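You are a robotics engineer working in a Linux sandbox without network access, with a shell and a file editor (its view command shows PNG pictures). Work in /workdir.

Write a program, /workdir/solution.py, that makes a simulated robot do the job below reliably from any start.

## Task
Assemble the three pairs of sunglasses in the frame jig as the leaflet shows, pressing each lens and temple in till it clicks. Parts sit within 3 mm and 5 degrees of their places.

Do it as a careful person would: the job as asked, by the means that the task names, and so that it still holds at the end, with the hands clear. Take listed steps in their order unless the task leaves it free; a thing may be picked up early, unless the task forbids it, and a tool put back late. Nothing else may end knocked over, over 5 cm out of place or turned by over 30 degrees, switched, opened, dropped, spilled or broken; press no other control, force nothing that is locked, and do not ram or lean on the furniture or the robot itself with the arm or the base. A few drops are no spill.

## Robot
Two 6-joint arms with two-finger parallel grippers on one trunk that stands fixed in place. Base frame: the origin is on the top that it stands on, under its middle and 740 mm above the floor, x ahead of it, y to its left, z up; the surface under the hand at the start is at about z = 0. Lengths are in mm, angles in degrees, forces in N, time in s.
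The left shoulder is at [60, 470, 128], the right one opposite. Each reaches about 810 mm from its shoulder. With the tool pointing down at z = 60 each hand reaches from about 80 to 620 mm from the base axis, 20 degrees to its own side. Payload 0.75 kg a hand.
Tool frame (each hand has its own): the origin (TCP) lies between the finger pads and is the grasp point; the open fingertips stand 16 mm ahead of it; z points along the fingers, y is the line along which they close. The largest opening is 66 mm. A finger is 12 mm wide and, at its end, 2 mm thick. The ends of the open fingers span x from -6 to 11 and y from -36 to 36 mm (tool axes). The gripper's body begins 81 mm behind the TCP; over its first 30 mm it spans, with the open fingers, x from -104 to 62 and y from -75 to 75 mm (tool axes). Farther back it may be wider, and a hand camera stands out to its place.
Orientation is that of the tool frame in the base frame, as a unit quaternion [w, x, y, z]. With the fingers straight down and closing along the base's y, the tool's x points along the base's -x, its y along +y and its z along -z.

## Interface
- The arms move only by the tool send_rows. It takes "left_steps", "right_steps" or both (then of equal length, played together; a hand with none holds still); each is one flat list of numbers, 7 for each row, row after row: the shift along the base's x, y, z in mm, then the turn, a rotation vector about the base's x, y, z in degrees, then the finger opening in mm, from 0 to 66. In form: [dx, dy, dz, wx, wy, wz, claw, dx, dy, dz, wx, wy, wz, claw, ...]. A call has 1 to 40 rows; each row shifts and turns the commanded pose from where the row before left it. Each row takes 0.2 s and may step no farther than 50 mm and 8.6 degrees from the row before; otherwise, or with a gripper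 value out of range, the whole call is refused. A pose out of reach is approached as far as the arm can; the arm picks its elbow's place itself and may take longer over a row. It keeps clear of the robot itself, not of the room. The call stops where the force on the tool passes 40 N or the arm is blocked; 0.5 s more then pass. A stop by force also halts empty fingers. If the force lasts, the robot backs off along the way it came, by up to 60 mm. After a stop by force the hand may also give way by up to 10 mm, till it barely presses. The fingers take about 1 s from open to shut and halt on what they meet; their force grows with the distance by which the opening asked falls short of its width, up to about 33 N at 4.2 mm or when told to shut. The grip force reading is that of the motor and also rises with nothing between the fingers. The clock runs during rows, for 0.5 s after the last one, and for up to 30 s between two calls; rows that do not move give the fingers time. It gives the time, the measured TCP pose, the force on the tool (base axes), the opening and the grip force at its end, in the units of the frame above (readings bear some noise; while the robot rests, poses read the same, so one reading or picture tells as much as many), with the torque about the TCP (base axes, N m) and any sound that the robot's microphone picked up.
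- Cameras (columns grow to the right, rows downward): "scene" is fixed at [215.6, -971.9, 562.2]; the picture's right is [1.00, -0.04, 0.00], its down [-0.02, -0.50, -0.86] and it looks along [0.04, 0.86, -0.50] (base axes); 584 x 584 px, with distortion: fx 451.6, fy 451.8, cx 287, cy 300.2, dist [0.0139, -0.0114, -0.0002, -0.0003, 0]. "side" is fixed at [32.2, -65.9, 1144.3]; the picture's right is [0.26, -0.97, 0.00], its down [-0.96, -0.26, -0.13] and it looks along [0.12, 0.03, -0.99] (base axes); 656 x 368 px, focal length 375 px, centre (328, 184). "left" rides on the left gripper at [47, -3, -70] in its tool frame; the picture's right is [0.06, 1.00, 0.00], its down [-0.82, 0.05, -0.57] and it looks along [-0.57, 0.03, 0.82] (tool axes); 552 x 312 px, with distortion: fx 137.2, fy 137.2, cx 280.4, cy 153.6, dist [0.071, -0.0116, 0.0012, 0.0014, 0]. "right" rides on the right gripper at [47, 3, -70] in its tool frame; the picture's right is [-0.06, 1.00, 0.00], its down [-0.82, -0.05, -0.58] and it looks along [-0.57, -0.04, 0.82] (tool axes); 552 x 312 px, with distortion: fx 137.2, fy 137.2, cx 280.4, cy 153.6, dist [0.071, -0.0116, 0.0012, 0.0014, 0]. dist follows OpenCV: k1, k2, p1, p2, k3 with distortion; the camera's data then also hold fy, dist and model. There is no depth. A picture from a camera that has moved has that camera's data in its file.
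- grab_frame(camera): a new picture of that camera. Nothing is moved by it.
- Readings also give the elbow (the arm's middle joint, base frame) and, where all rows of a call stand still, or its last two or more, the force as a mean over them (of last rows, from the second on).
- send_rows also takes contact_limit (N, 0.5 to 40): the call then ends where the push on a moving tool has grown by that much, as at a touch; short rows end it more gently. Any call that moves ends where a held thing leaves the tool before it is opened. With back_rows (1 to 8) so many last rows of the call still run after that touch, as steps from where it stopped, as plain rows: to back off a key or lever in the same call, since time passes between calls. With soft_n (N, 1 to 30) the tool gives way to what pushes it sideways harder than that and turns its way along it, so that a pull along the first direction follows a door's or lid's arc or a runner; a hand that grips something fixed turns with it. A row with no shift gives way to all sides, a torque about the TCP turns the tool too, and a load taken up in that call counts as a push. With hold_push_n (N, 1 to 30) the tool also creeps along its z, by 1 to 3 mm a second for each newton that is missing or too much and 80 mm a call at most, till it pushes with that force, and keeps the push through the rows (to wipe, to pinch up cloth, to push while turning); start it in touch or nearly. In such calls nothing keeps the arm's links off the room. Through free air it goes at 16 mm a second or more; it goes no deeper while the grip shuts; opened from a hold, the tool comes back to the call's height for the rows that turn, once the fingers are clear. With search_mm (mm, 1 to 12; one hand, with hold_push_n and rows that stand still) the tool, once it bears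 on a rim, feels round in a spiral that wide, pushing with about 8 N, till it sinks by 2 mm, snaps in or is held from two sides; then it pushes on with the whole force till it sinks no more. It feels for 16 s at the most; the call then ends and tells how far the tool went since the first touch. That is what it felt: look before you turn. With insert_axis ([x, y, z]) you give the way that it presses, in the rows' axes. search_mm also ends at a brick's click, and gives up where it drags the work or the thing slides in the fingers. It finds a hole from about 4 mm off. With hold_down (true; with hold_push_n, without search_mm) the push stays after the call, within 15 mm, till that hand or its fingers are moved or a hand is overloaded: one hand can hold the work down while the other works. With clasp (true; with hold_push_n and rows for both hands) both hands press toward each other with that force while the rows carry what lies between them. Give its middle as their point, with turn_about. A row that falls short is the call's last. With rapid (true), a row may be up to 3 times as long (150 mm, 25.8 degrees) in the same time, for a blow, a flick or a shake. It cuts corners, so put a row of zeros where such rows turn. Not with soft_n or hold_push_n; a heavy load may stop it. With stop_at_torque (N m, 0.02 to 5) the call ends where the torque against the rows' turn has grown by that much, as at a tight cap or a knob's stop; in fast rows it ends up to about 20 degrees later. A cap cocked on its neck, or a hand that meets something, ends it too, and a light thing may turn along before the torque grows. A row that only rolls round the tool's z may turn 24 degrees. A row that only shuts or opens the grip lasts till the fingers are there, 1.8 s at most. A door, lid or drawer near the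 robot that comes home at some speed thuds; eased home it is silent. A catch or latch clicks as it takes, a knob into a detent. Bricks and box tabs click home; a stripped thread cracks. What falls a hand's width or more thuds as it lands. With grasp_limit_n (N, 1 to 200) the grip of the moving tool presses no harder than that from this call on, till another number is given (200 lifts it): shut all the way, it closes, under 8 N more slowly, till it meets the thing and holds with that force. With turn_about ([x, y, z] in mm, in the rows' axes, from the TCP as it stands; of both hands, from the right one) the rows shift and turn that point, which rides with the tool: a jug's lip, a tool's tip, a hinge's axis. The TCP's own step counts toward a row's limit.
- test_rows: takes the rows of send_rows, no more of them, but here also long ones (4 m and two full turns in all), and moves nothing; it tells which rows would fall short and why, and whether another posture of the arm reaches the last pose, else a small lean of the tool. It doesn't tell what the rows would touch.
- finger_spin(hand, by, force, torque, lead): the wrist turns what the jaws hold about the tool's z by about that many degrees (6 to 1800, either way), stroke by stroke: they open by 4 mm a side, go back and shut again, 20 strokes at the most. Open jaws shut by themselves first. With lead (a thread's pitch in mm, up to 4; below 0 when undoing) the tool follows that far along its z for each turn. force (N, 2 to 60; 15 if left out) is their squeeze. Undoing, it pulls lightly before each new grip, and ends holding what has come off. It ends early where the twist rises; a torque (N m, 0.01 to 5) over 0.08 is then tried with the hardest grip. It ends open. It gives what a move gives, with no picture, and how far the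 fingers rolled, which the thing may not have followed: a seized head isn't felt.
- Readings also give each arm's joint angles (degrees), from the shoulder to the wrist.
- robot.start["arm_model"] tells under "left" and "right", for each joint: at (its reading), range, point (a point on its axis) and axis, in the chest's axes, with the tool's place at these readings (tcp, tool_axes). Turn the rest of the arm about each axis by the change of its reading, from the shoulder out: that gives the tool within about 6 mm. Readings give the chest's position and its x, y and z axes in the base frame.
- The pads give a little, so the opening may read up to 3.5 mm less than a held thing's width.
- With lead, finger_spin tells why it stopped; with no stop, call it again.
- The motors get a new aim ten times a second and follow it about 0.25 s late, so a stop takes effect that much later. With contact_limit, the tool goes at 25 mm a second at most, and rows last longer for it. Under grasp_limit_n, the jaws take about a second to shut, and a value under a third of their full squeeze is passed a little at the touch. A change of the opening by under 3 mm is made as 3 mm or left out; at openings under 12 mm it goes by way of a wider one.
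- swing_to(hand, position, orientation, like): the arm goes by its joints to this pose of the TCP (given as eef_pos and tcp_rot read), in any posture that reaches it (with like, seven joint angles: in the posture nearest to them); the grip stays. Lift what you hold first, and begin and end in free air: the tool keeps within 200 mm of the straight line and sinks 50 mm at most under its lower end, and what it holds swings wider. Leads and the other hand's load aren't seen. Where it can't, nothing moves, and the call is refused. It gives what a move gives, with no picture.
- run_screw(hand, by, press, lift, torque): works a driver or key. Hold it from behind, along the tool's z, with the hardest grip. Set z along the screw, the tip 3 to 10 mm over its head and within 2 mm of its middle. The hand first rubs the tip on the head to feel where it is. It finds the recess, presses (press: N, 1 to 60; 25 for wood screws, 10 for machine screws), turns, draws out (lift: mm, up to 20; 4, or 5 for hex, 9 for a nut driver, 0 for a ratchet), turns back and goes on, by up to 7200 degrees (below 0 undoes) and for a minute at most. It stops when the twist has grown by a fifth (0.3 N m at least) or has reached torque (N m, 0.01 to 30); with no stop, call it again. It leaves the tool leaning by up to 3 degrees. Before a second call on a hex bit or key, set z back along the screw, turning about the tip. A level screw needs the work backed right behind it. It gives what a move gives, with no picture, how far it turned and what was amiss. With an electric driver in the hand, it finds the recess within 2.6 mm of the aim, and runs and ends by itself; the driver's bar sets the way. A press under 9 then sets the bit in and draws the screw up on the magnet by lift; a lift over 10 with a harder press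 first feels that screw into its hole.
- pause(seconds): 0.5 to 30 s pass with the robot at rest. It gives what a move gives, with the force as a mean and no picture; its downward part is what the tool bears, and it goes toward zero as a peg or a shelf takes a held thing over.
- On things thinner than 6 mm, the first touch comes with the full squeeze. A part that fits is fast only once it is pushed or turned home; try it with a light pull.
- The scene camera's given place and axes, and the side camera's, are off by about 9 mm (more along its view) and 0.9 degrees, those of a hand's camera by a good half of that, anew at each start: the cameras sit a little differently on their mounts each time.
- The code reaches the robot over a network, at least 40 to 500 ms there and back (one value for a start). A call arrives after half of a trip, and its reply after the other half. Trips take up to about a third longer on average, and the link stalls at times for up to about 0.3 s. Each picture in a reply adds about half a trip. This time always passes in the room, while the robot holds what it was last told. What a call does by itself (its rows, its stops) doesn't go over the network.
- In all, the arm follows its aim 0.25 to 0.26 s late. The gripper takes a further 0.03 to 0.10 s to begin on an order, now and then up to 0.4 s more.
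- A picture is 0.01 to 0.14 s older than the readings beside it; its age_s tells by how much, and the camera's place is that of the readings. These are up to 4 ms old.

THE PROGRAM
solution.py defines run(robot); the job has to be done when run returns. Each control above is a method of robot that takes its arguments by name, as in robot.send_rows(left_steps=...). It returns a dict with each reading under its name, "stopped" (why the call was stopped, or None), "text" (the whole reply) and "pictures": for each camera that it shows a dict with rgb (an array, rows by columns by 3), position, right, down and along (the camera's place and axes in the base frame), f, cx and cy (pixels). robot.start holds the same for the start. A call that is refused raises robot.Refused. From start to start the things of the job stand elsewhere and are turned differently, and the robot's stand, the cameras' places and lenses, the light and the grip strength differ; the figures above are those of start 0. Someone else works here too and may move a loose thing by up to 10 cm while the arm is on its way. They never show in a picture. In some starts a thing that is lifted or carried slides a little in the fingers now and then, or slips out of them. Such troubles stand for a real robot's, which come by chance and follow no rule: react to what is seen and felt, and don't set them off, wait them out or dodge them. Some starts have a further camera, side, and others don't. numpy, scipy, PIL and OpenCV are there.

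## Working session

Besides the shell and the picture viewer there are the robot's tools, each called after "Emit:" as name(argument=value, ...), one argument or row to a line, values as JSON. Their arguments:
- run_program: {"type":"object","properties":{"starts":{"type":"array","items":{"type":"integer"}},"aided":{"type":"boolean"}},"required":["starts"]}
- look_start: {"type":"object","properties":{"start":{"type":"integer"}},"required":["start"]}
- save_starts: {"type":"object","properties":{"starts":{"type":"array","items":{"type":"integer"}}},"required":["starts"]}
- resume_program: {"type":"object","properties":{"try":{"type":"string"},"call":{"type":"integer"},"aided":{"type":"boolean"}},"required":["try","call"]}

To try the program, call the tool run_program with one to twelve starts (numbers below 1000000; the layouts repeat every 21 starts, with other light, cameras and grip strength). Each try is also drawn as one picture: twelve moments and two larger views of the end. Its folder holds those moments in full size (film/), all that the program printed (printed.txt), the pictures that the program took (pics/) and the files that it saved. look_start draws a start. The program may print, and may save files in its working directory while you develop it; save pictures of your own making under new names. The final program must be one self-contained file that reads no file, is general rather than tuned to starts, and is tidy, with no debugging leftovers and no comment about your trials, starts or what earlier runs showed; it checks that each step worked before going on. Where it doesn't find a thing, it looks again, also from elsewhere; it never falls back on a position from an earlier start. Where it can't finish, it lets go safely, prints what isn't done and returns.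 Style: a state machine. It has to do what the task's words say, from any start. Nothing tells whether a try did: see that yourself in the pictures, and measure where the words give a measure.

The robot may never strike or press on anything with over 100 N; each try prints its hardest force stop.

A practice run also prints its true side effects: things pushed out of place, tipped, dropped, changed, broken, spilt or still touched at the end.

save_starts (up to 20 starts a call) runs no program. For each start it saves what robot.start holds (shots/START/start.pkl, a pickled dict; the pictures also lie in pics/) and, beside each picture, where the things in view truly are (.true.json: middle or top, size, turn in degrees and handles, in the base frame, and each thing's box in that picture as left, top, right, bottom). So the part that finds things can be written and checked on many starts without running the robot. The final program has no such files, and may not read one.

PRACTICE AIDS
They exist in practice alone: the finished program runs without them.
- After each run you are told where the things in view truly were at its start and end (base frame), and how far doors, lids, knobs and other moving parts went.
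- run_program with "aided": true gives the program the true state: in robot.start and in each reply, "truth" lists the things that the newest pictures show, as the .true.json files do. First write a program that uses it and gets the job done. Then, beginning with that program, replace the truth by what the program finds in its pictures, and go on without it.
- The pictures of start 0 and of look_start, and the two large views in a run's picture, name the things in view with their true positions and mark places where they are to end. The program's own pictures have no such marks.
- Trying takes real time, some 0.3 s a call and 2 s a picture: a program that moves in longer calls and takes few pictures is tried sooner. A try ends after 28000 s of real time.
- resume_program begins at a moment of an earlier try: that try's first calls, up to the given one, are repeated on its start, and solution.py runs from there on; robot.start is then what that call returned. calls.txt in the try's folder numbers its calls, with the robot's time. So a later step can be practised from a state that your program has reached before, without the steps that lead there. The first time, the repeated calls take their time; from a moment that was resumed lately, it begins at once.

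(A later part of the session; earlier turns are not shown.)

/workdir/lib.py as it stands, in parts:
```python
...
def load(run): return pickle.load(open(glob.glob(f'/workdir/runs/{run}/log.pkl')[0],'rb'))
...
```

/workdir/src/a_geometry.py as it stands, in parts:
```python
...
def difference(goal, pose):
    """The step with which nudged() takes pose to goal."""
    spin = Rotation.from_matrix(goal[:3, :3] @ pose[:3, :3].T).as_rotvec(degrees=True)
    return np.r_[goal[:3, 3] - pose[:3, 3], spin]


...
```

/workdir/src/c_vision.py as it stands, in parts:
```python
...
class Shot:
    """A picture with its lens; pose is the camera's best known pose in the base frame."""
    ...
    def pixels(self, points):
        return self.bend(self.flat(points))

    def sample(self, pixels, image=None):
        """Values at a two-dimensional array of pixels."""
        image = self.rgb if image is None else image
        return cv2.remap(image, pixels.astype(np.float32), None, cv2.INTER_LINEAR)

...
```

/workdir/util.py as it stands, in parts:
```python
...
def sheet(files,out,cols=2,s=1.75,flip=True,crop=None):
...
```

```bash
cd /workdir; cat lib.py util.py geo.py dev.py t2.py solution.py
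```

```text
import os,glob,pickle,time
os.environ.setdefault('OMP_NUM_THREADS','1'); os.environ.setdefault('OPENBLAS_NUM_THREADS','1')
_here=os.environ.get('SRC','/workdir/src')
for _f in sorted(glob.glob(_here+'/*.py')): exec(compile(open(_f).read(),_f,'exec'))
np.set_printoptions(precision=2,suppress=True,linewidth=200)
cv2.setNumThreads(1)
def load(run): return pickle.load(open(glob.glob(f'/workdir/runs/{run}/log.pkl')[0],'rb'))
def draw(shot,items,s=3,crop=None,gamma=0.8):
    """items: (pieces,pose) or points"""
    im=cv2.resize((255*(shot.rgb[...,::-1]/255)**gamma).astype(np.uint8),None,fx=s,fy=s,interpolation=cv2.INTER_CUBIC)
    C=[(0,255,255),(255,0,255),(255,255,0),(0,128,255),(255,255,255)]; allp=[]
    for k,it in enumerate(items):
        P=silhouette(shot,it[0],it[1],2.0)[0] if isinstance(it,tuple) else np.reshape(it,(-1,3))
        uv=(shot.pixels(P)+0.5)*s-0.5; allp.append(uv)
        for u in uv:
            if np.abs(u).max()<1e4: cv2.circle(im,(int(u[0]*16),int(u[1]*16)),12,C[k%5],-1,cv2.LINE_AA,4)
    if crop:
        c=np.median(allp[0],0) if crop[0]<0 else None; w,h=abs(crop[0])*s,crop[1]*s
        if c is None: c=(allp[0].min(0)+allp[0].max(0))/2
        im=cv2.getRectSubPix(im,(int(w),int(h)),(float(np.round(c[0])),float(np.round(c[1]))))
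    return im
from util import sheet,plot
import cv2, numpy as np, json, pickle, glob
def project(p, P):
    P=np.asarray(P,float)
    d=P-np.asarray(p['position'])
    x=d@np.asarray(p['right']); y=d@np.asarray(p['down']); z=d@np.asarray(p['along'])
    x=x/z;y=y/z
    if 'dist' in p:
        k1,k2,p1,p2,k3=p['dist']; r2=x*x+y*y; f=1+k1*r2+k2*r2**2+k3*r2**3
        x,y=x*f+2*p1*x*y+p2*(r2+2*x*x), y*f+p1*(r2+2*y*y)+2*p2*x*y
    return np.stack([p['f']*x+p['cx'],p.get('fy',p['f'])*y+p['cy']],-1)
def ortho(p,im,x0=0,x1=720,y0=-600,y1=520,z=10,res=1.0):
    xs=np.arange(x1,x0,-res); ys=np.arange(y1,y0,-res)
    X,Y=np.meshgrid(xs,ys,indexing='ij')
    uv=project(p,np.stack([X,Y,np.full_like(X,z)],-1)).astype(np.float32)
    return cv2.remap(im,uv[...,0],uv[...,1],cv2.INTER_CUBIC)
def sheet(files,out,cols=2,s=1.75,flip=True,crop=None):
    ims=[]
    for f in files:
        im=cv2.imread(f) if isinstance(f,str) else f
        if crop: im=im[crop[1]:crop[3],crop[0]:crop[2]]
        if flip: im=im[::-1,::-1]
        im=cv2.resize(im,None,fx=s,fy=s,interpolation=cv2.INTER_CUBIC)
        if isinstance(f,str): cv2.putText(im,f.split('/')[-1][:-4],(5,18),0,0.6,(0,255,255),1)
        ims.append(im)
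    H=max(i.shape[0] for i in ims);W=max(i.shape[1] for i in ims)
    ims=[cv2.copyMakeBorder(i,0,H-i.shape[0],0,W-i.shape[1],cv2.BORDER_CONSTANT) for i in ims]
    while len(ims)%cols: ims.append(ims[0]*0)
    cv2.imwrite(out,np.vstack([np.hstack(ims[j:j+cols]) for j in range(0,len(ims),cols)]))
def plot(series,out,W=900,H=170,cols=2):
    """series: list of (title,[arrays])"""
    ims=[]
    C=[(200,0,0),(0,0,220),(0,150,0),(0,150,200),(150,0,150),(0,0,0)]
    for title,ys in series:
        im=np.full((H,W,3),255,np.uint8)
        ys=[y if isinstance(y,tuple) else (np.arange(len(y)),y) for y in ys]
        lo=min(np.nanmin(y) for x,y in ys); hi=max(np.nanmax(y) for x,y in ys)+1e-9
        xl=min(np.min(x) for x,y in ys); xh=max(np.max(x) for x,y in ys)+1e-9
        f=lambda y:(H-8-(np.asarray(y)-lo)/(hi-lo)*(H-26))
        if lo<0<hi: cv2.line(im,(0,int(f(0))),(W,int(f(0))),(200,200,200),1)
        for k,(x,y) in enumerate(ys):
            P=np.c_[50+(np.asarray(x)-xl)/(xh-xl)*(W-60),f(y)]; P=P[np.isfinite(P).all(1)].astype(np.int32)
            cv2.polylines(im,[P],False,C[k%6],1,cv2.LINE_AA)
            for q in P: cv2.circle(im,tuple(q),1,C[k%6],-1)
        cv2.putText(im,f'{title}  x {xl:.1f}..{xh:.1f}',(60,13),0,0.45,(0,0,0),1); cv2.putText(im,f'{hi:.2f}',(0,22),0,0.4,(0,0,0),1); cv2.putText(im,f'{lo:.2f}',(0,H-6),0,0.4,(0,0,0),1)
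        cv2.rectangle(im,(0,0),(W-1,H-1),(150,150,150)); ims.append(im)
    while len(ims)%cols: ims.append(ims[0]*0+255)
    cv2.imwrite(out,np.vstack([np.hstack(ims[j:j+cols]) for j in range(0,len(ims),cols)]))
import numpy as np, cv2, pickle
from scipy.spatial.transform import Rotation as Rot
def quat(q): return Rot.from_quat([q[1],q[2],q[3],q[0]]).as_matrix()
def ax(i,a):
    c,s=np.cos(np.radians(a)),np.sin(np.radians(a)); R=np.eye(3); j,k=(i+1)%3,(i+2)%3
    R[j,j]=R[k,k]=c; R[j,k]=-s; R[k,j]=s; return R
rx=lambda a:ax(0,a); ry=lambda a:ax(1,a); rz=lambda a:ax(2,a)
DOWN=np.diag([-1.,1,-1])
def T_(R=np.eye(3),p=(0,0,0)):
    T=np.eye(4); T[:3,:3]=R; T[:3,3]=p; return T
def inv(T): return T_(T[:3,:3].T,-T[:3,:3].T@T[:3,3])
def app(T,P): return np.asarray(P,float)@T[:3,:3].T+T[:3,3]
def ex(v): return T_(cv2.Rodrigues(np.radians(np.asarray(v[3:6],float)))[0],v[:3])
def lg(T): return np.r_[T[:3,3],np.degrees(Rot.from_matrix(T[:3,:3]).as_rotvec())]
SIGN={'left':np.array([-1,1,1,-1,1,-1.]),'right':np.ones(6)}
BASE={'left':np.array([60,470,128.]),'right':np.array([60,-470,128.])}
F=ry(-90)@DOWN
def joints(r,h): return np.array(r[h+'_joint angles'])[[0,1,3,4,5,6]]*SIGN[h]
def fk(h,q,L=200.):
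    R=rz(q[0])@ry(q[1]); p=BASE[h]+R@[60,0,300]
    R=R@ry(q[2]-90); p=p+R@[300,0,0]
    R=R@rx(q[3])@ry(q[4])@rx(q[5]); p=p+R@[L,0,0]
    return T_(R@F,p)
def ik(h,T,L=200.):
    w=T[:3,3]-T[:3,2]*L-BASE[h]
    q1=np.degrees(np.arctan2(w[1],w[0])); r=np.hypot(w[0],w[1]); d=np.hypot(r,w[2]); a=np.hypot(60,300)
    if d>=a+300: return None
    A=np.degrees(np.arccos((a*a+d*d-300**2)/(2*a*d))); B=np.degrees(np.arccos((a*a+300**2-d*d)/(2*a*300)))
    off=np.degrees(np.arctan2(60,300))
    q2=np.degrees(np.arctan2(r,w[2]))-A-off; q3=180-B+off
    M=(rz(q1)@ry(q2+q3-90)).T@T[:3,:3]@F.T
    q5=np.degrees(np.arccos(np.clip(M[0,0],-1,1))); q4=np.degrees(np.arctan2(M[1,0],-M[2,0])); q6=np.degrees(np.arctan2(M[0,1],M[0,2]))
    return np.array([q1,q2,q3,q4,q5,q6])
def readT(r,h): return T_(quat(r[h+'_tcp_rot']),r[h+'_eef_pos'])
def camT(p):
    R=np.array([p['right'],p['down'],p['along']]).T; u,_,v=np.linalg.svd(R)
    return T_(u@v,p['position'])
def pix(p,C):
    z=np.maximum(C[...,2],1e-3); x=C[...,0]/z; y=C[...,1]/z
    if 'dist' in p:
        k1,k2,p1,p2,k3=p['dist']; r2=np.minimum(x*x+y*y,5.5); f=1+k1*r2+k2*r2**2+k3*r2**3
        x,y=x*f+2*p1*x*y+p2*(r2+2*x*x), y*f+p1*(r2+2*y*y)+2*p2*x*y
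    return np.stack([p['f']*x+p['cx'],p.get('fy',p['f'])*y+p['cy']],-1)
def proj(p,T,P): return pix(p,app(inv(T),P))
def rays(p,uv):
    uv=np.asarray(uv,float); t=(uv-[p['cx'],p['cy']])/[p['f'],p.get('fy',p['f'])]; x=t.copy()
    for _ in range(30):
        C=np.concatenate([x,np.ones_like(x[...,:1])],-1)
        x=x+(uv-pix(p,C))/p['f']*0.8
    return np.concatenate([x,np.ones_like(x[...,:1])],-1)
def onplane(p,T,uv,z):
    d=rays(p,uv)@T[:3,:3].T
    return T[:3,3]+d*((z-T[2,3])/d[...,2:])
def rect(p,T,x0,x1,y0,y1,z,res,im=None):
    X,Y=np.meshgrid(np.arange(x1,x0-1e-6,-res),np.arange(y1,y0-1e-6,-res),indexing='ij')
    uv=proj(p,T,np.stack([X,Y,np.full(X.shape,z,float)],-1)).astype(np.float32)
    return cv2.remap(p['rgb'] if im is None else im,uv[...,0],uv[...,1],cv2.INTER_CUBIC)
def load(run): return pickle.load(open(f'/workdir/runs/{run}/log.pkl','rb'))
import numpy as np, time, os, pickle
from scipy.spatial.transform import Rotation as Rot
def quat(q): return Rot.from_quat([q[1],q[2],q[3],q[0]]).as_matrix()
DOWN=np.diag([-1.,1,-1])
rx=lambda a:Rot.from_euler('x',a,degrees=True).as_matrix()
ry=lambda a:Rot.from_euler('y',a,degrees=True).as_matrix()
rz=lambda a:Rot.from_euler('z',a,degrees=True).as_matrix()
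class Dev:
    def __init__(s,robot):
        s.robot=robot; s.last=robot.start; s.log=[]
        s.cmd={h:(np.array(s.last[h+'_eef_pos']),quat(s.last[h+'_tcp_rot'])) for h in('left','right')}
        s.claw={h:66 for h in s.cmd}
        s.log.append(dict(kind='start',r=robot.start))
    def pose(s,h): return np.array(s.last[h+'_eef_pos']),quat(s.last[h+'_tcp_rot'])
    def move(s,h,p,R=None,claw=None,v=30,w=7,hold=0,**kw):
        p0,R0=s.cmd[h]; R=R0 if R is None else R
        if claw is not None: s.claw[h]=claw
        d=np.array(p)-p0; a=Rot.from_matrix(R@R0.T).as_rotvec(degrees=True)
        n=int(min(40-hold,max(1,np.ceil(np.linalg.norm(d)/v),np.ceil(np.linalg.norm(a)/w))))
        rows=[float(x) for x in list(d/n)+list(a/n)+[s.claw[h]]]*n+([0.]*6+[s.claw[h]])*hold
        r=s.robot.send_rows(**{h+'_steps':rows},**kw)
        s.cmd[h]=(np.array(p,float),R); s.last=r
        s.log.append(dict(kind='move',h=h,cmd=s.cmd[h],r=r,kw=kw))
        if r['stopped']: print('STOPPED',h,p,r['stopped'])
        return r
    def grab(s,c,tag=None):
        r=s.robot.grab_frame(camera=c)
        s.log.append(dict(kind='pic',cam=c,pic=r['pictures'][c],r=s.last,cmd=dict(s.cmd),truth=r.get('truth'),tag=tag))
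        return r['pictures'][c]
    def save(s): pickle.dump(s.log,open('log.pkl','wb'))
from lib import *
from geo import BASE,readT,joints
D=pickle.load(open('views.pkl','rb'))
JIG=Model([JIG_PLATE],'pale',printed_lines(),6.0)
out={}
for run in ('005_start5','005_start20'):
  for h in('left','right'):
    S=[d for d in D if d['run']==run and d['e']['cam']==h]
    X=np.array([difference(inverse(readT(d['e']['r'],h))@Shot(d['e']['pic']).pose,np.eye(4)) for d in S]); X0=nudged(np.eye(4),np.median(X,0))
    print(run,h,'X0',np.median(X,0),X.std(0))
    V=[]; prev=None
    for d in S:
        s=Shot(d['e']['pic']); q=backward(BASE[h],s.pose@inverse(X0)); qr=joints(d['e']['r'],h)
        dirn=np.zeros(6) if prev is None else np.sign(qr-prev); prev=qr
        if qr[4]<8 or q is None or not 0.75<d['c']<2: continue
        s.pose=shift(0,0,12)@d['T']
        dark=cv2.morphologyEx(((s.rgb.max(2)<70)&~is_mat(s.rgb)).astype(np.uint8),cv2.MORPH_OPEN,np.ones((3,3))); s.free&=1-cv2.dilate(dark,np.ones((5,5)))
        f=fit(lambda T,r:JIG.observe(s,T,r),np.eye(4),information(15,15,15,5,5,5),(3,2,1,.7,.7))
        if f.score>0.7: V.append((q,inverse(s.pose)@f.pose,f.certainty*4,dirn,s,d['e']['r'][h+'_grip_width']))
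    for useb in (0,1):
        def res(x,raw=False):
            J=shift(355+x[0],20+x[1])@rz(x[2]); o=[]
            for q,M,I,dirn,s,_ in V:
                cam=forward(BASE[h],q+x[3:9]+useb*dirn*x[16:22])@nudged(X0,x[9:15])
                M2=M.copy(); M2[:3,3]*=1+x[15]/100
                e=difference(inverse(J)@cam@M2,np.eye(4))
                if raw: o.append(difference(inverse(J)@cam,inverse(M2)))
                else: o.append(np.linalg.cholesky(np.linalg.inv(np.linalg.inv(I)+np.diag([.1,.1,.1,.02,.02,.02])**2)).T@e)
            return np.array(o) if raw else np.r_[np.ravel(o),x*0.1]
        r=least_squares(res,np.zeros(22),loss='soft_l1'); x=r.x
        print(len(V),'chi',np.sqrt(np.mean(res(x)**2)).round(2),'med',np.median(abs(res(x,True)),0),'jig',x[:3],'off',x[3:9],'cam',x[9:15],'scale',x[15].round(2),x[16:]*useb)
        if not useb: out[run,h]=(nudged(X0,x[9:15]),[(v[4],v[5]) for v in V],x,X0)
pickle.dump(out,open('cal.pkl','wb'))
import sys; sys.path.insert(0,'/workdir')
from dev import *
def run(robot):
    d=Dev(robot); h='right'
    for k in('left','right'):
        d.move(k,d.cmd[k][0]*[1,1,0]+[0,0,260],DOWN)
    d.move('left',[300,400,250]); d.move('right',[300,-400,250])
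    p=np.array([300,-70,90.])
    d.move(h,p)
    for i in range(8):
        d.last=robot.pause(seconds=0.5 if i<5 else 3); d.log.append(dict(kind='move',h=h,cmd=d.cmd[h],r=d.last,kw={'pause':1}))
    for a in range(3):
        for s in [1.5]*10+[-1.5]*16+[1.5]*6:
            p[a]+=s; d.move(h,p)
    for a in (rx,ry,rz):
        R=DOWN
        for s in [.4]*5+[-.4]*10+[.4]*5:
            R=a(s)@R; d.move(h,p,R)
    for c in (66,50,36,20,10,0):
        d.move(h,p,claw=c,hold=6); d.grab(h)
    d.save()
```

View /workdir/start0/pics/000_scene.png

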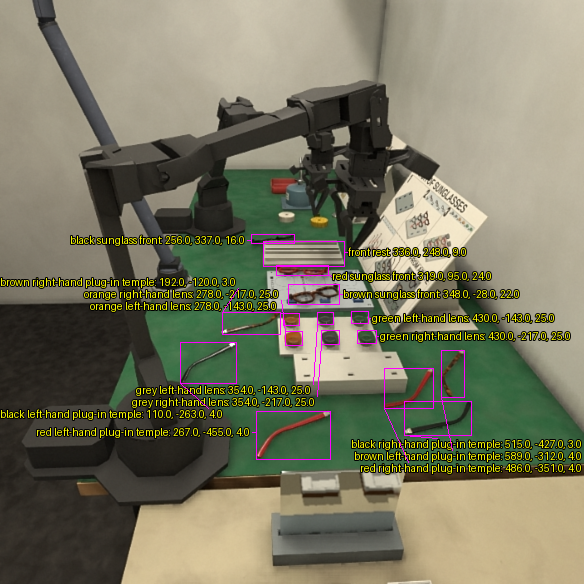

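```bash
cd /workdir; ls -t v | head -50; ls shots/0 shots/0/pics; cat shots/0/pics/000_side.true.json | head -c 3000
```

```text
a.png
jig.png
b.png
side_3.png
side_2.png
side_1.png
side_0.png
scene_1.png
scene_0.png
side_4.png
s0_right.png
s0_left.png
s0_side.png
s0_scene.png
shots/0:
pics
start.pkl

shots/0/pics:
000_left.json
000_left.png
000_left.true.json
000_right.json
000_right.png
000_right.true.json
000_scene.json
000_scene.png
000_scene.true.json
000_side.json
000_side.png
000_side.true.json
{"time_s": 0.0, "things": [{"name": "black sunglass front", "centre": [256.0, 337.0, 16.0], "size": [141.0, 47.0, 12.0], "yaw": 17.0, "tilt": 27, "foot_top_z": [0.0, 32.0], "box": [216, 112, 229, 152]}, {"name": "brown sunglass front", "centre": [348.0, -28.0, 22.0], "size": [141.0, 47.0, 12.0], "yaw": 28.0, "tilt": 3, "foot_top_z": [12.0, 32.0], "box": [332, 108, 353, 152]}, {"name": "red sunglass front", "centre": [319.0, 95.0, 24.0], "size": [141.0, 47.0, 12.0], "yaw": -21.0, "tilt": 13, "foot_top_z": [7.0, 42.0], "box": [284, 106, 317, 146]}, {"name": "green left-hand lens", "centre": [430.0, -143.0, 25.0], "size": [46.0, 36.0, 3.0], "yaw": -90.0, "tilt": 0, "foot_top_z": [23.0, 27.0], "box": [378, 107, 394, 120]}, {"name": "green right-hand lens", "centre": [430.0, -217.0, 25.0], "size": [46.0, 36.0, 3.0], "yaw": -90.0, "tilt": 0, "foot_top_z": [23.0, 27.0], "box": [402, 113, 417, 126]}, {"name": "orange left-hand lens", "centre": [278.0, -143.0, 25.0], "size": [46.0, 36.0, 3.0], "yaw": -90.0, "tilt": 0, "foot_top_z": [23.0, 27.0], "box": [366, 154, 382, 166]}, {"name": "orange right-hand lens", "centre": [278.0, -217.0, 25.0], "size": [46.0, 36.0, 3.0], "yaw": -90.0, "tilt": 0, "foot_top_z": [23.0, 27.0], "box": [390, 160, 405, 173]}, {"name": "grey left-hand lens",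 "centre": [354.0, -143.0, 25.0], "size": [46.0, 36.0, 3.0], "yaw": -90.0, "tilt": 0, "foot_top_z": [23.0, 27.0], "box": [372, 130, 388, 143]}, {"name": "grey right-hand lens", "centre": [354.0, -217.0, 25.0], "size": [46.0, 36.0, 3.0], "yaw": -90.0, "tilt": 0, "foot_top_z": [23.0, 27.0], "box": [396, 136, 411, 149]}, {"name": "black left-hand plug-in temple", "centre": [110.0, -263.0, 4.0], "size": [16.0, 41.0, 147.0], "yaw": -69.0, "tilt": 93, "foot_top_z": [-13.0, 20.0], "box": [382, 204, 414, 245]}, {"name": "black right-hand plug-in temple", "centre": [515.0, -427.0, 3.0], "size": [16.0, 41.0, 147.0], "yaw": -87.0, "tilt": 88, "foot_top_z": [-12.0, 17.0]}, {"name": "brown left-hand plug-in temple", "centre": [589.0, -312.0, 4.0], "size": [16.0, 41.0, 147.0], "yaw": -61.0, "tilt": 93, "foot_top_z": [-13.0, 20.0], "box": [430, 66, 463, 99]}, {"name": "brown right-hand plug-in temple", "centre": [192.0, -120.0, 3.0], "size": [16.0, 41.0, 147.0], "yaw": -80.0, "tilt": 88, "foot_top_z": [-12.0, 17.0], "box": [351, 163, 367, 210]}, {"name": "red left-hand plug-in temple", "centre": [267.0, -455.0, 4.0], "size": [16.0, 41.0, 147.0], "yaw": -86.0, "tilt": 93, "foot_top_z": [-13.0, 20.0], "box": [460, 168, 481, 214]}, {"name": "red right-hand plug-in temple", "centre": [486.0, -351.0, 4.0], "size": [16.0, 41.0, 147.0], "yaw": -19.0, "tilt": 93, "foot_top_z": [-13.0, 20.0], "box": [441, 94, 465, 137]}, {"name": "front rest", "centre": [336.0, 248.0, 9.0], "size": [160.0, 230.0, 18.0], "yaw": -91.0, "tilt": 0, "foot_top_z": [0.0, 18.0], "box": [222, 73, 288, 154]}]}
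```

View /workdir/v/side_0.png

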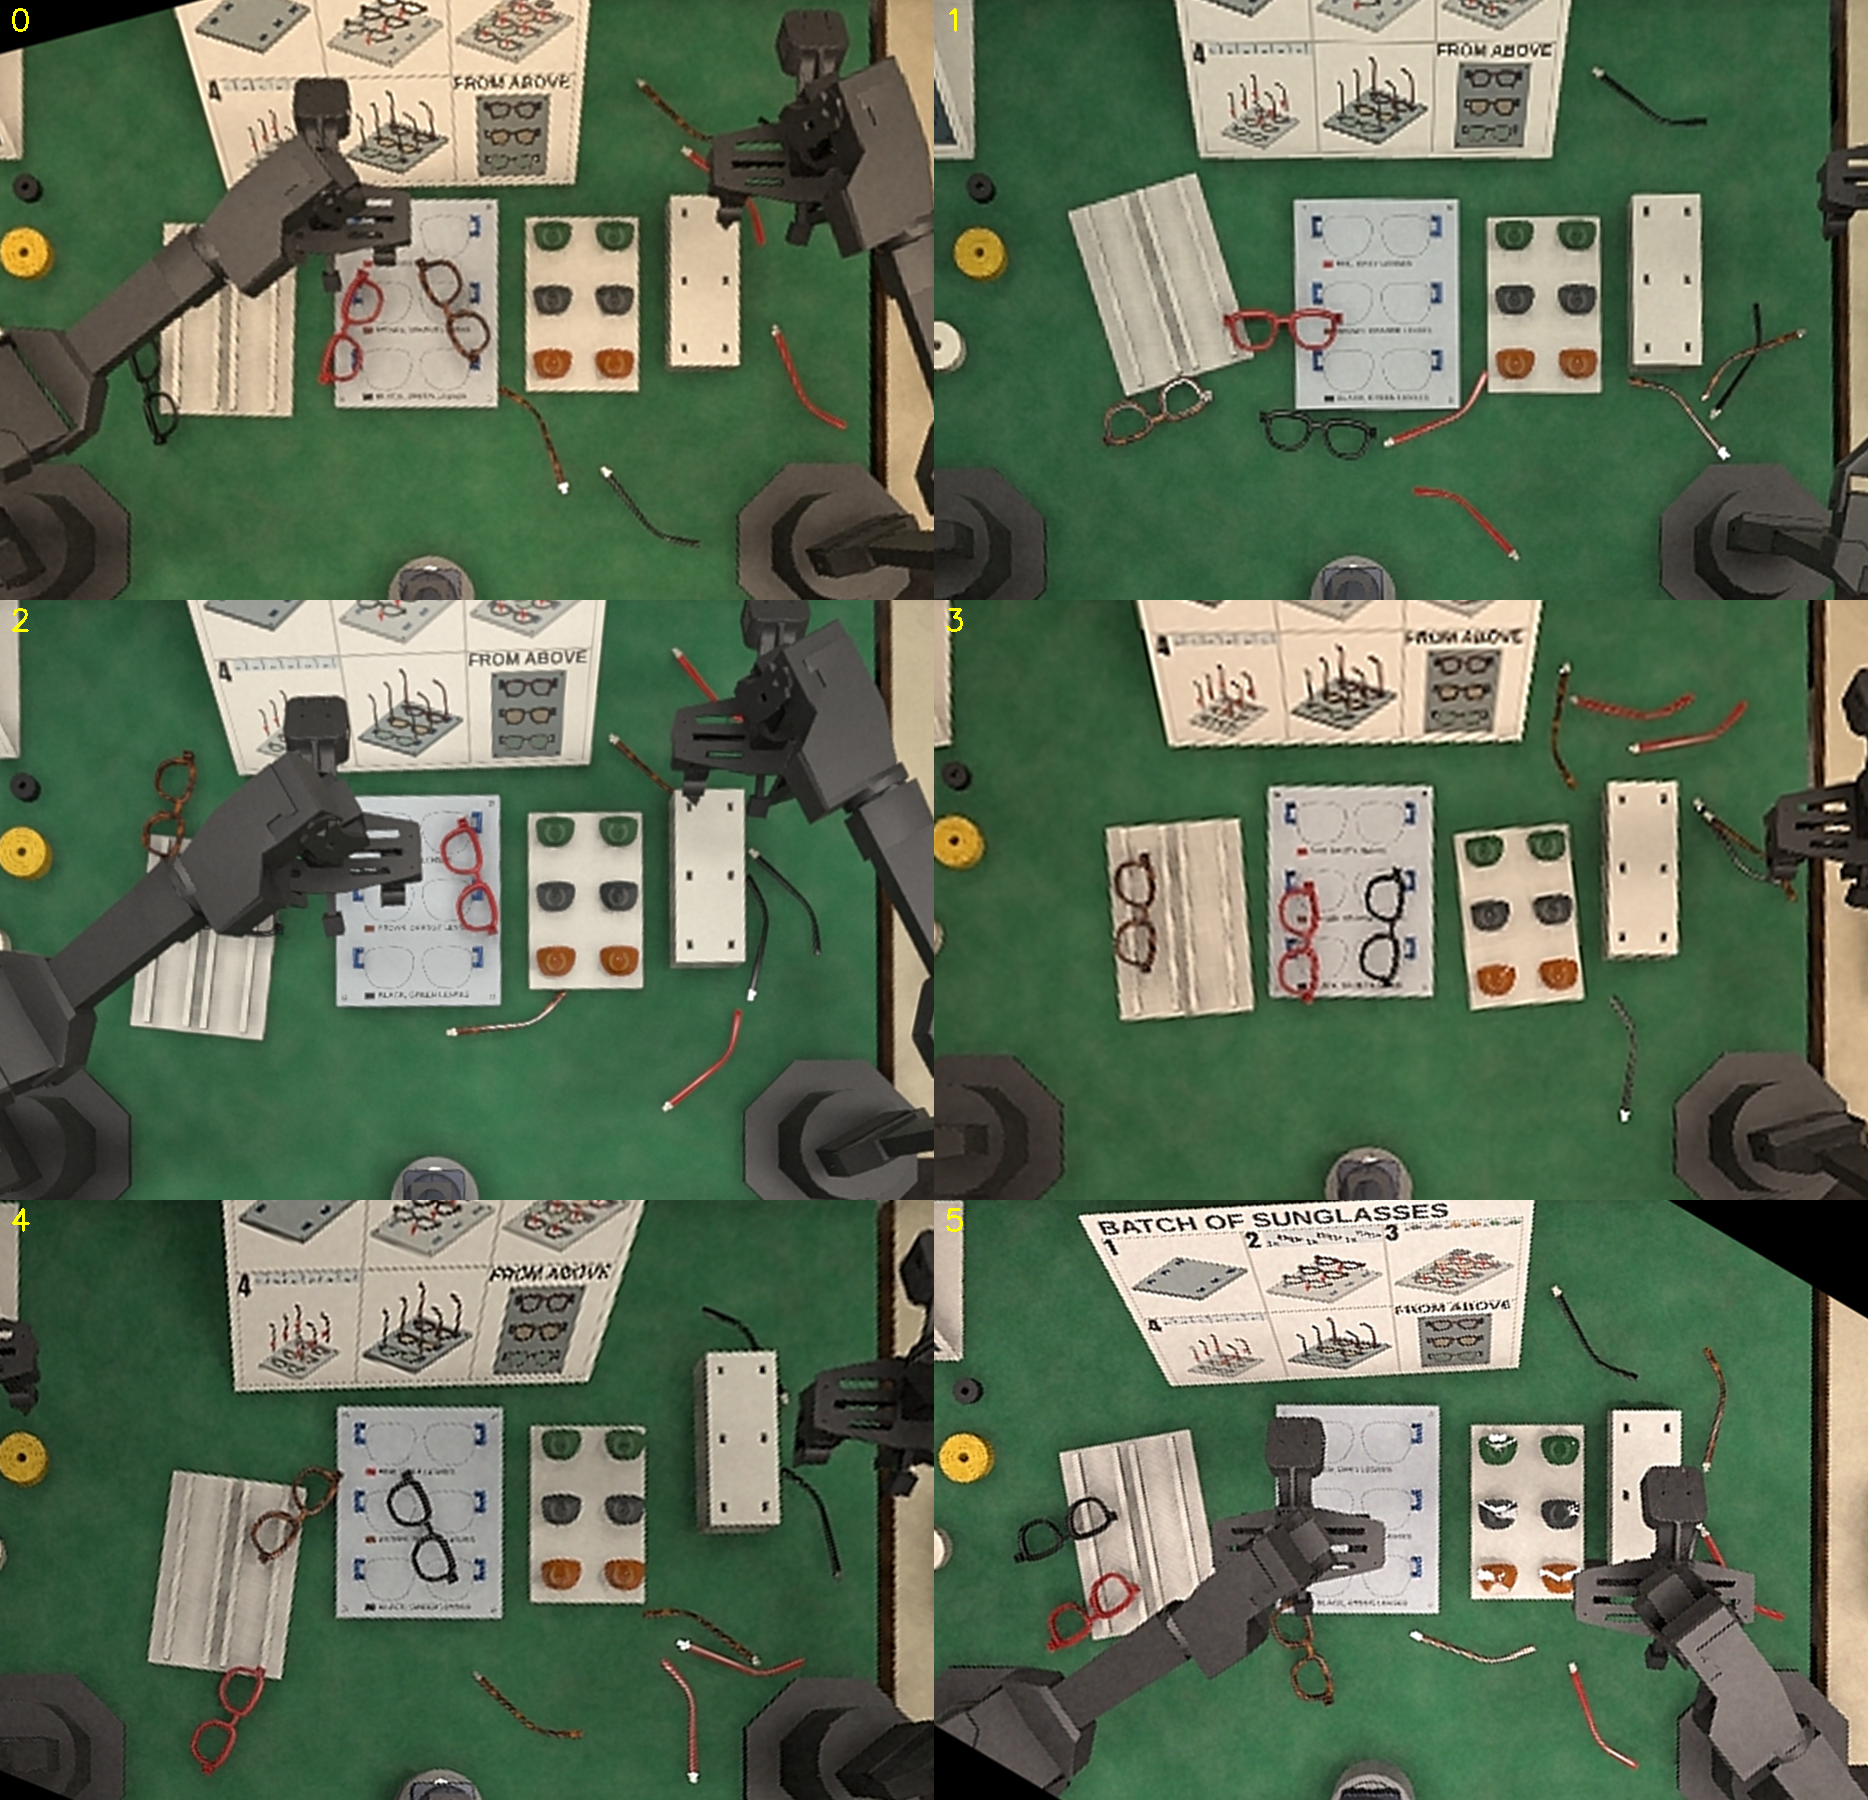

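View /workdir/v/a.png

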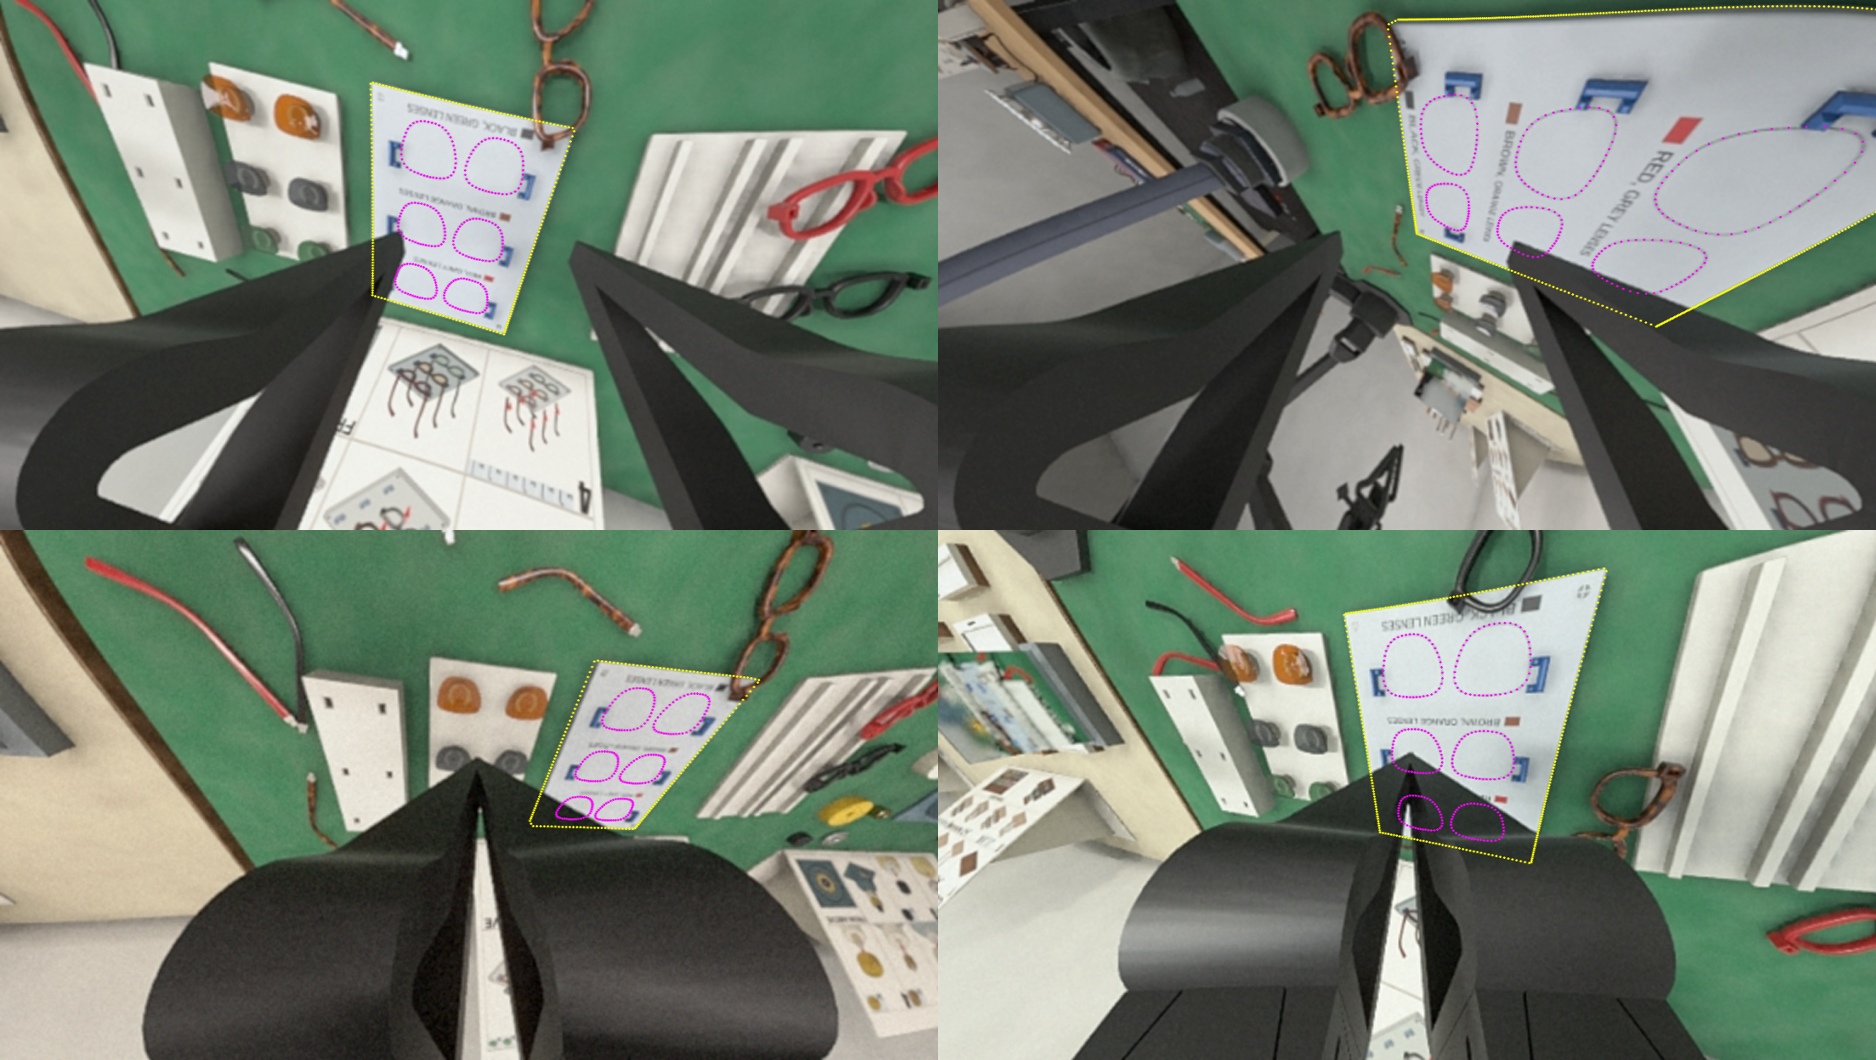

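```bash
cd /workdir; cat > t3.py <<'E'
from lib import *
L=load('006_start5'); P=[e for e in L if e['kind']=='pic']
print(len(P),[e['r']['right_grip_width'] for e in P])
ims=[np.ascontiguousarray((255*(e['pic']['rgb'][...,::-1]/255)**0.6).astype(np.uint8)) for e in P]
sheet(ims,'v/b.png',cols=2,s=1.75,flip=False)
E
python t3.py
```

```text
6 [66.0, 50.2, 36.0, 20.1, 9.9, 0.0]
```

View /workdir/v/b.png

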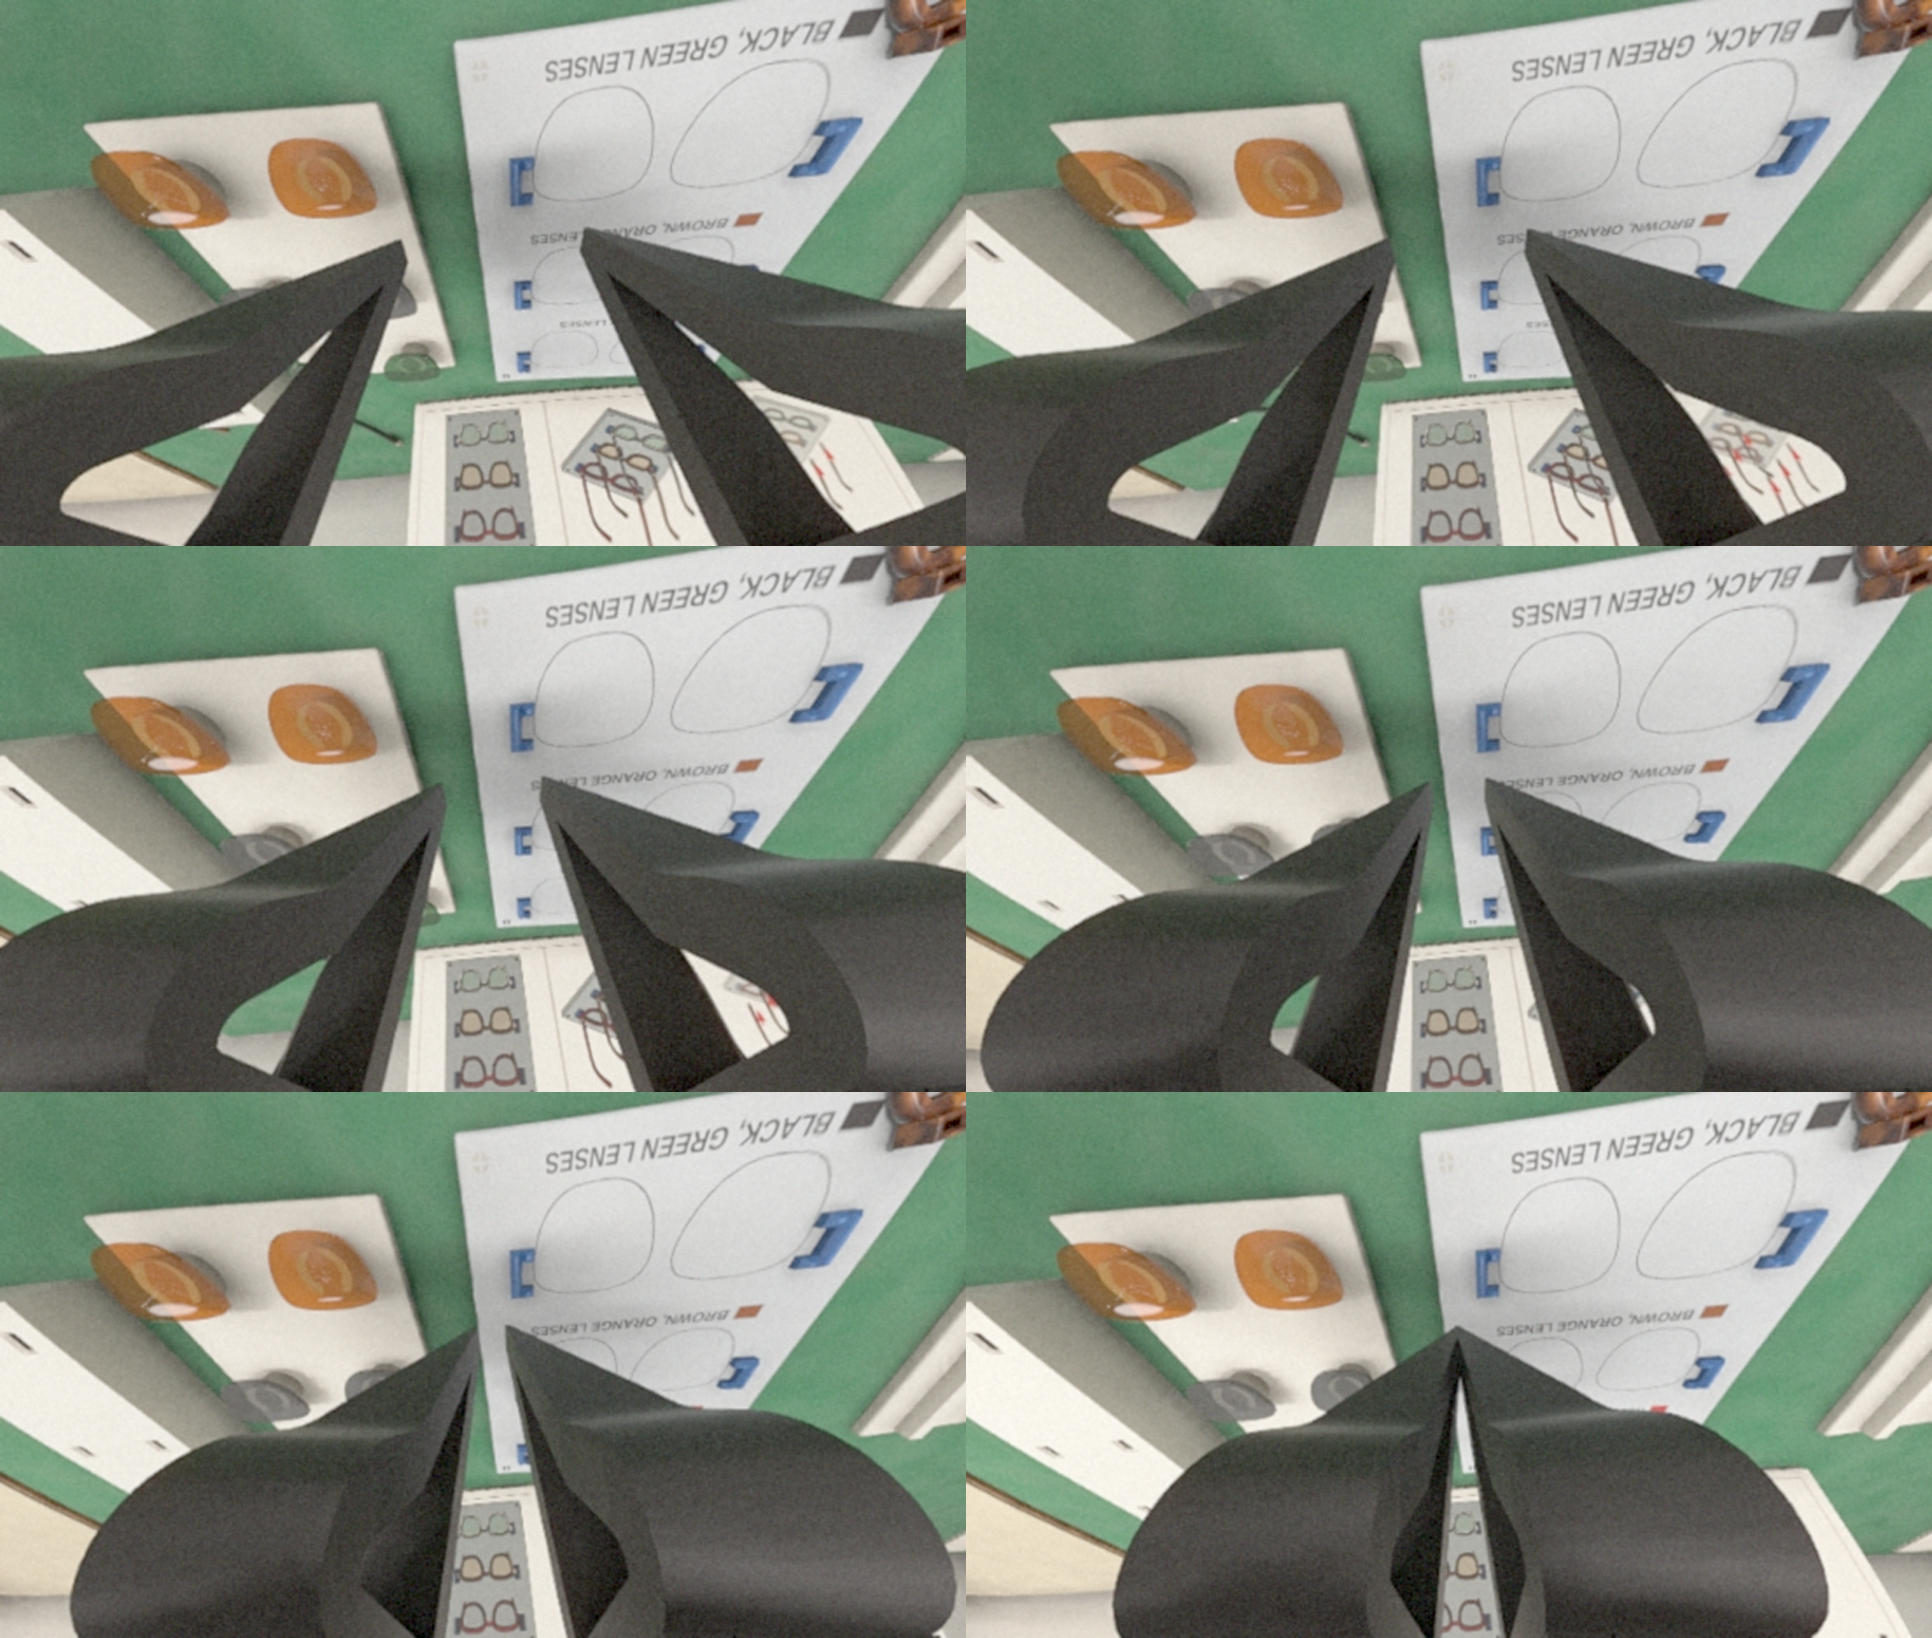

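```bash
cd /workdir; cat > fing1.py <<'E'
from lib import *
cal=pickle.load(open('cal.pkl','rb'))
for k,v in cal.items(): print(k,v[0][:3,3],difference(v[0],v[3]),v[2][3:9],sorted(set(round(w) for s,w in v[1])))
rows=[]
R={}
for run in ('5','20'):
    L=load('006_start'+run); P=[e for e in L if e['kind']=='pic']
    X=cal['005_start'+run,'right'][0]
    phi=np.radians(np.arange(-90,-20,0.1)); ss=np.arange(-2.3,2.3,0.004)
    PH,S=np.meshgrid(phi[::-1],ss,indexing='ij')
    D=np.stack([np.sin(PH),S,np.cos(PH)],-1)
    ims=[]
    for e in P:
        s=Shot(e['pic']); s.pose=X
        im=s.sample(s.pixels(X[:3,3]+100*D)); ims.append(im)
    R[run]=(X,phi[::-1],ss,ims,[e['r']['right_grip_width'] for e in P])
pickle.dump(R,open('fing.pkl','wb'))
sheet([(255*(i[...,::-1]/255)**.6).astype(np.uint8) for r in R.values() for i in r[3][::2]],'v/b.png',cols=3,s=.55,flip=False)
E
python fing1.py
```

```text
('005_start5', 'left') [ 50.55  -6.59 -62.91] [ 3.84 -3.39  6.94 -0.09  0.21  1.06] [ 0.67 -0.04 -0.18 -1.77  0.82 -1.38] [0, 30, 66]
('005_start5', 'right') [ 48.05   3.18 -62.29] [ 0.7  -0.4   7.47 -0.51  0.12  0.59] [ 0.14  0.14 -0.26  0.66 -0.9   0.21] [0, 30, 66]
('005_start20', 'left') [ 50.14  -1.13 -67.3 ] [ 2.12  1.36  2.7  -0.21 -0.38 -1.08] [ 0.37 -0.    0.13  0.01  0.75  0.14] [0, 30, 66]
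('005_start20', 'right') [ 48.21   5.34 -66.96] [ 1.3   3.45  2.66 -0.34 -0.35 -1.23] [ 0.89  0.12 -0.2  -0.82 -1.18  1.43] [0, 30, 66]
```

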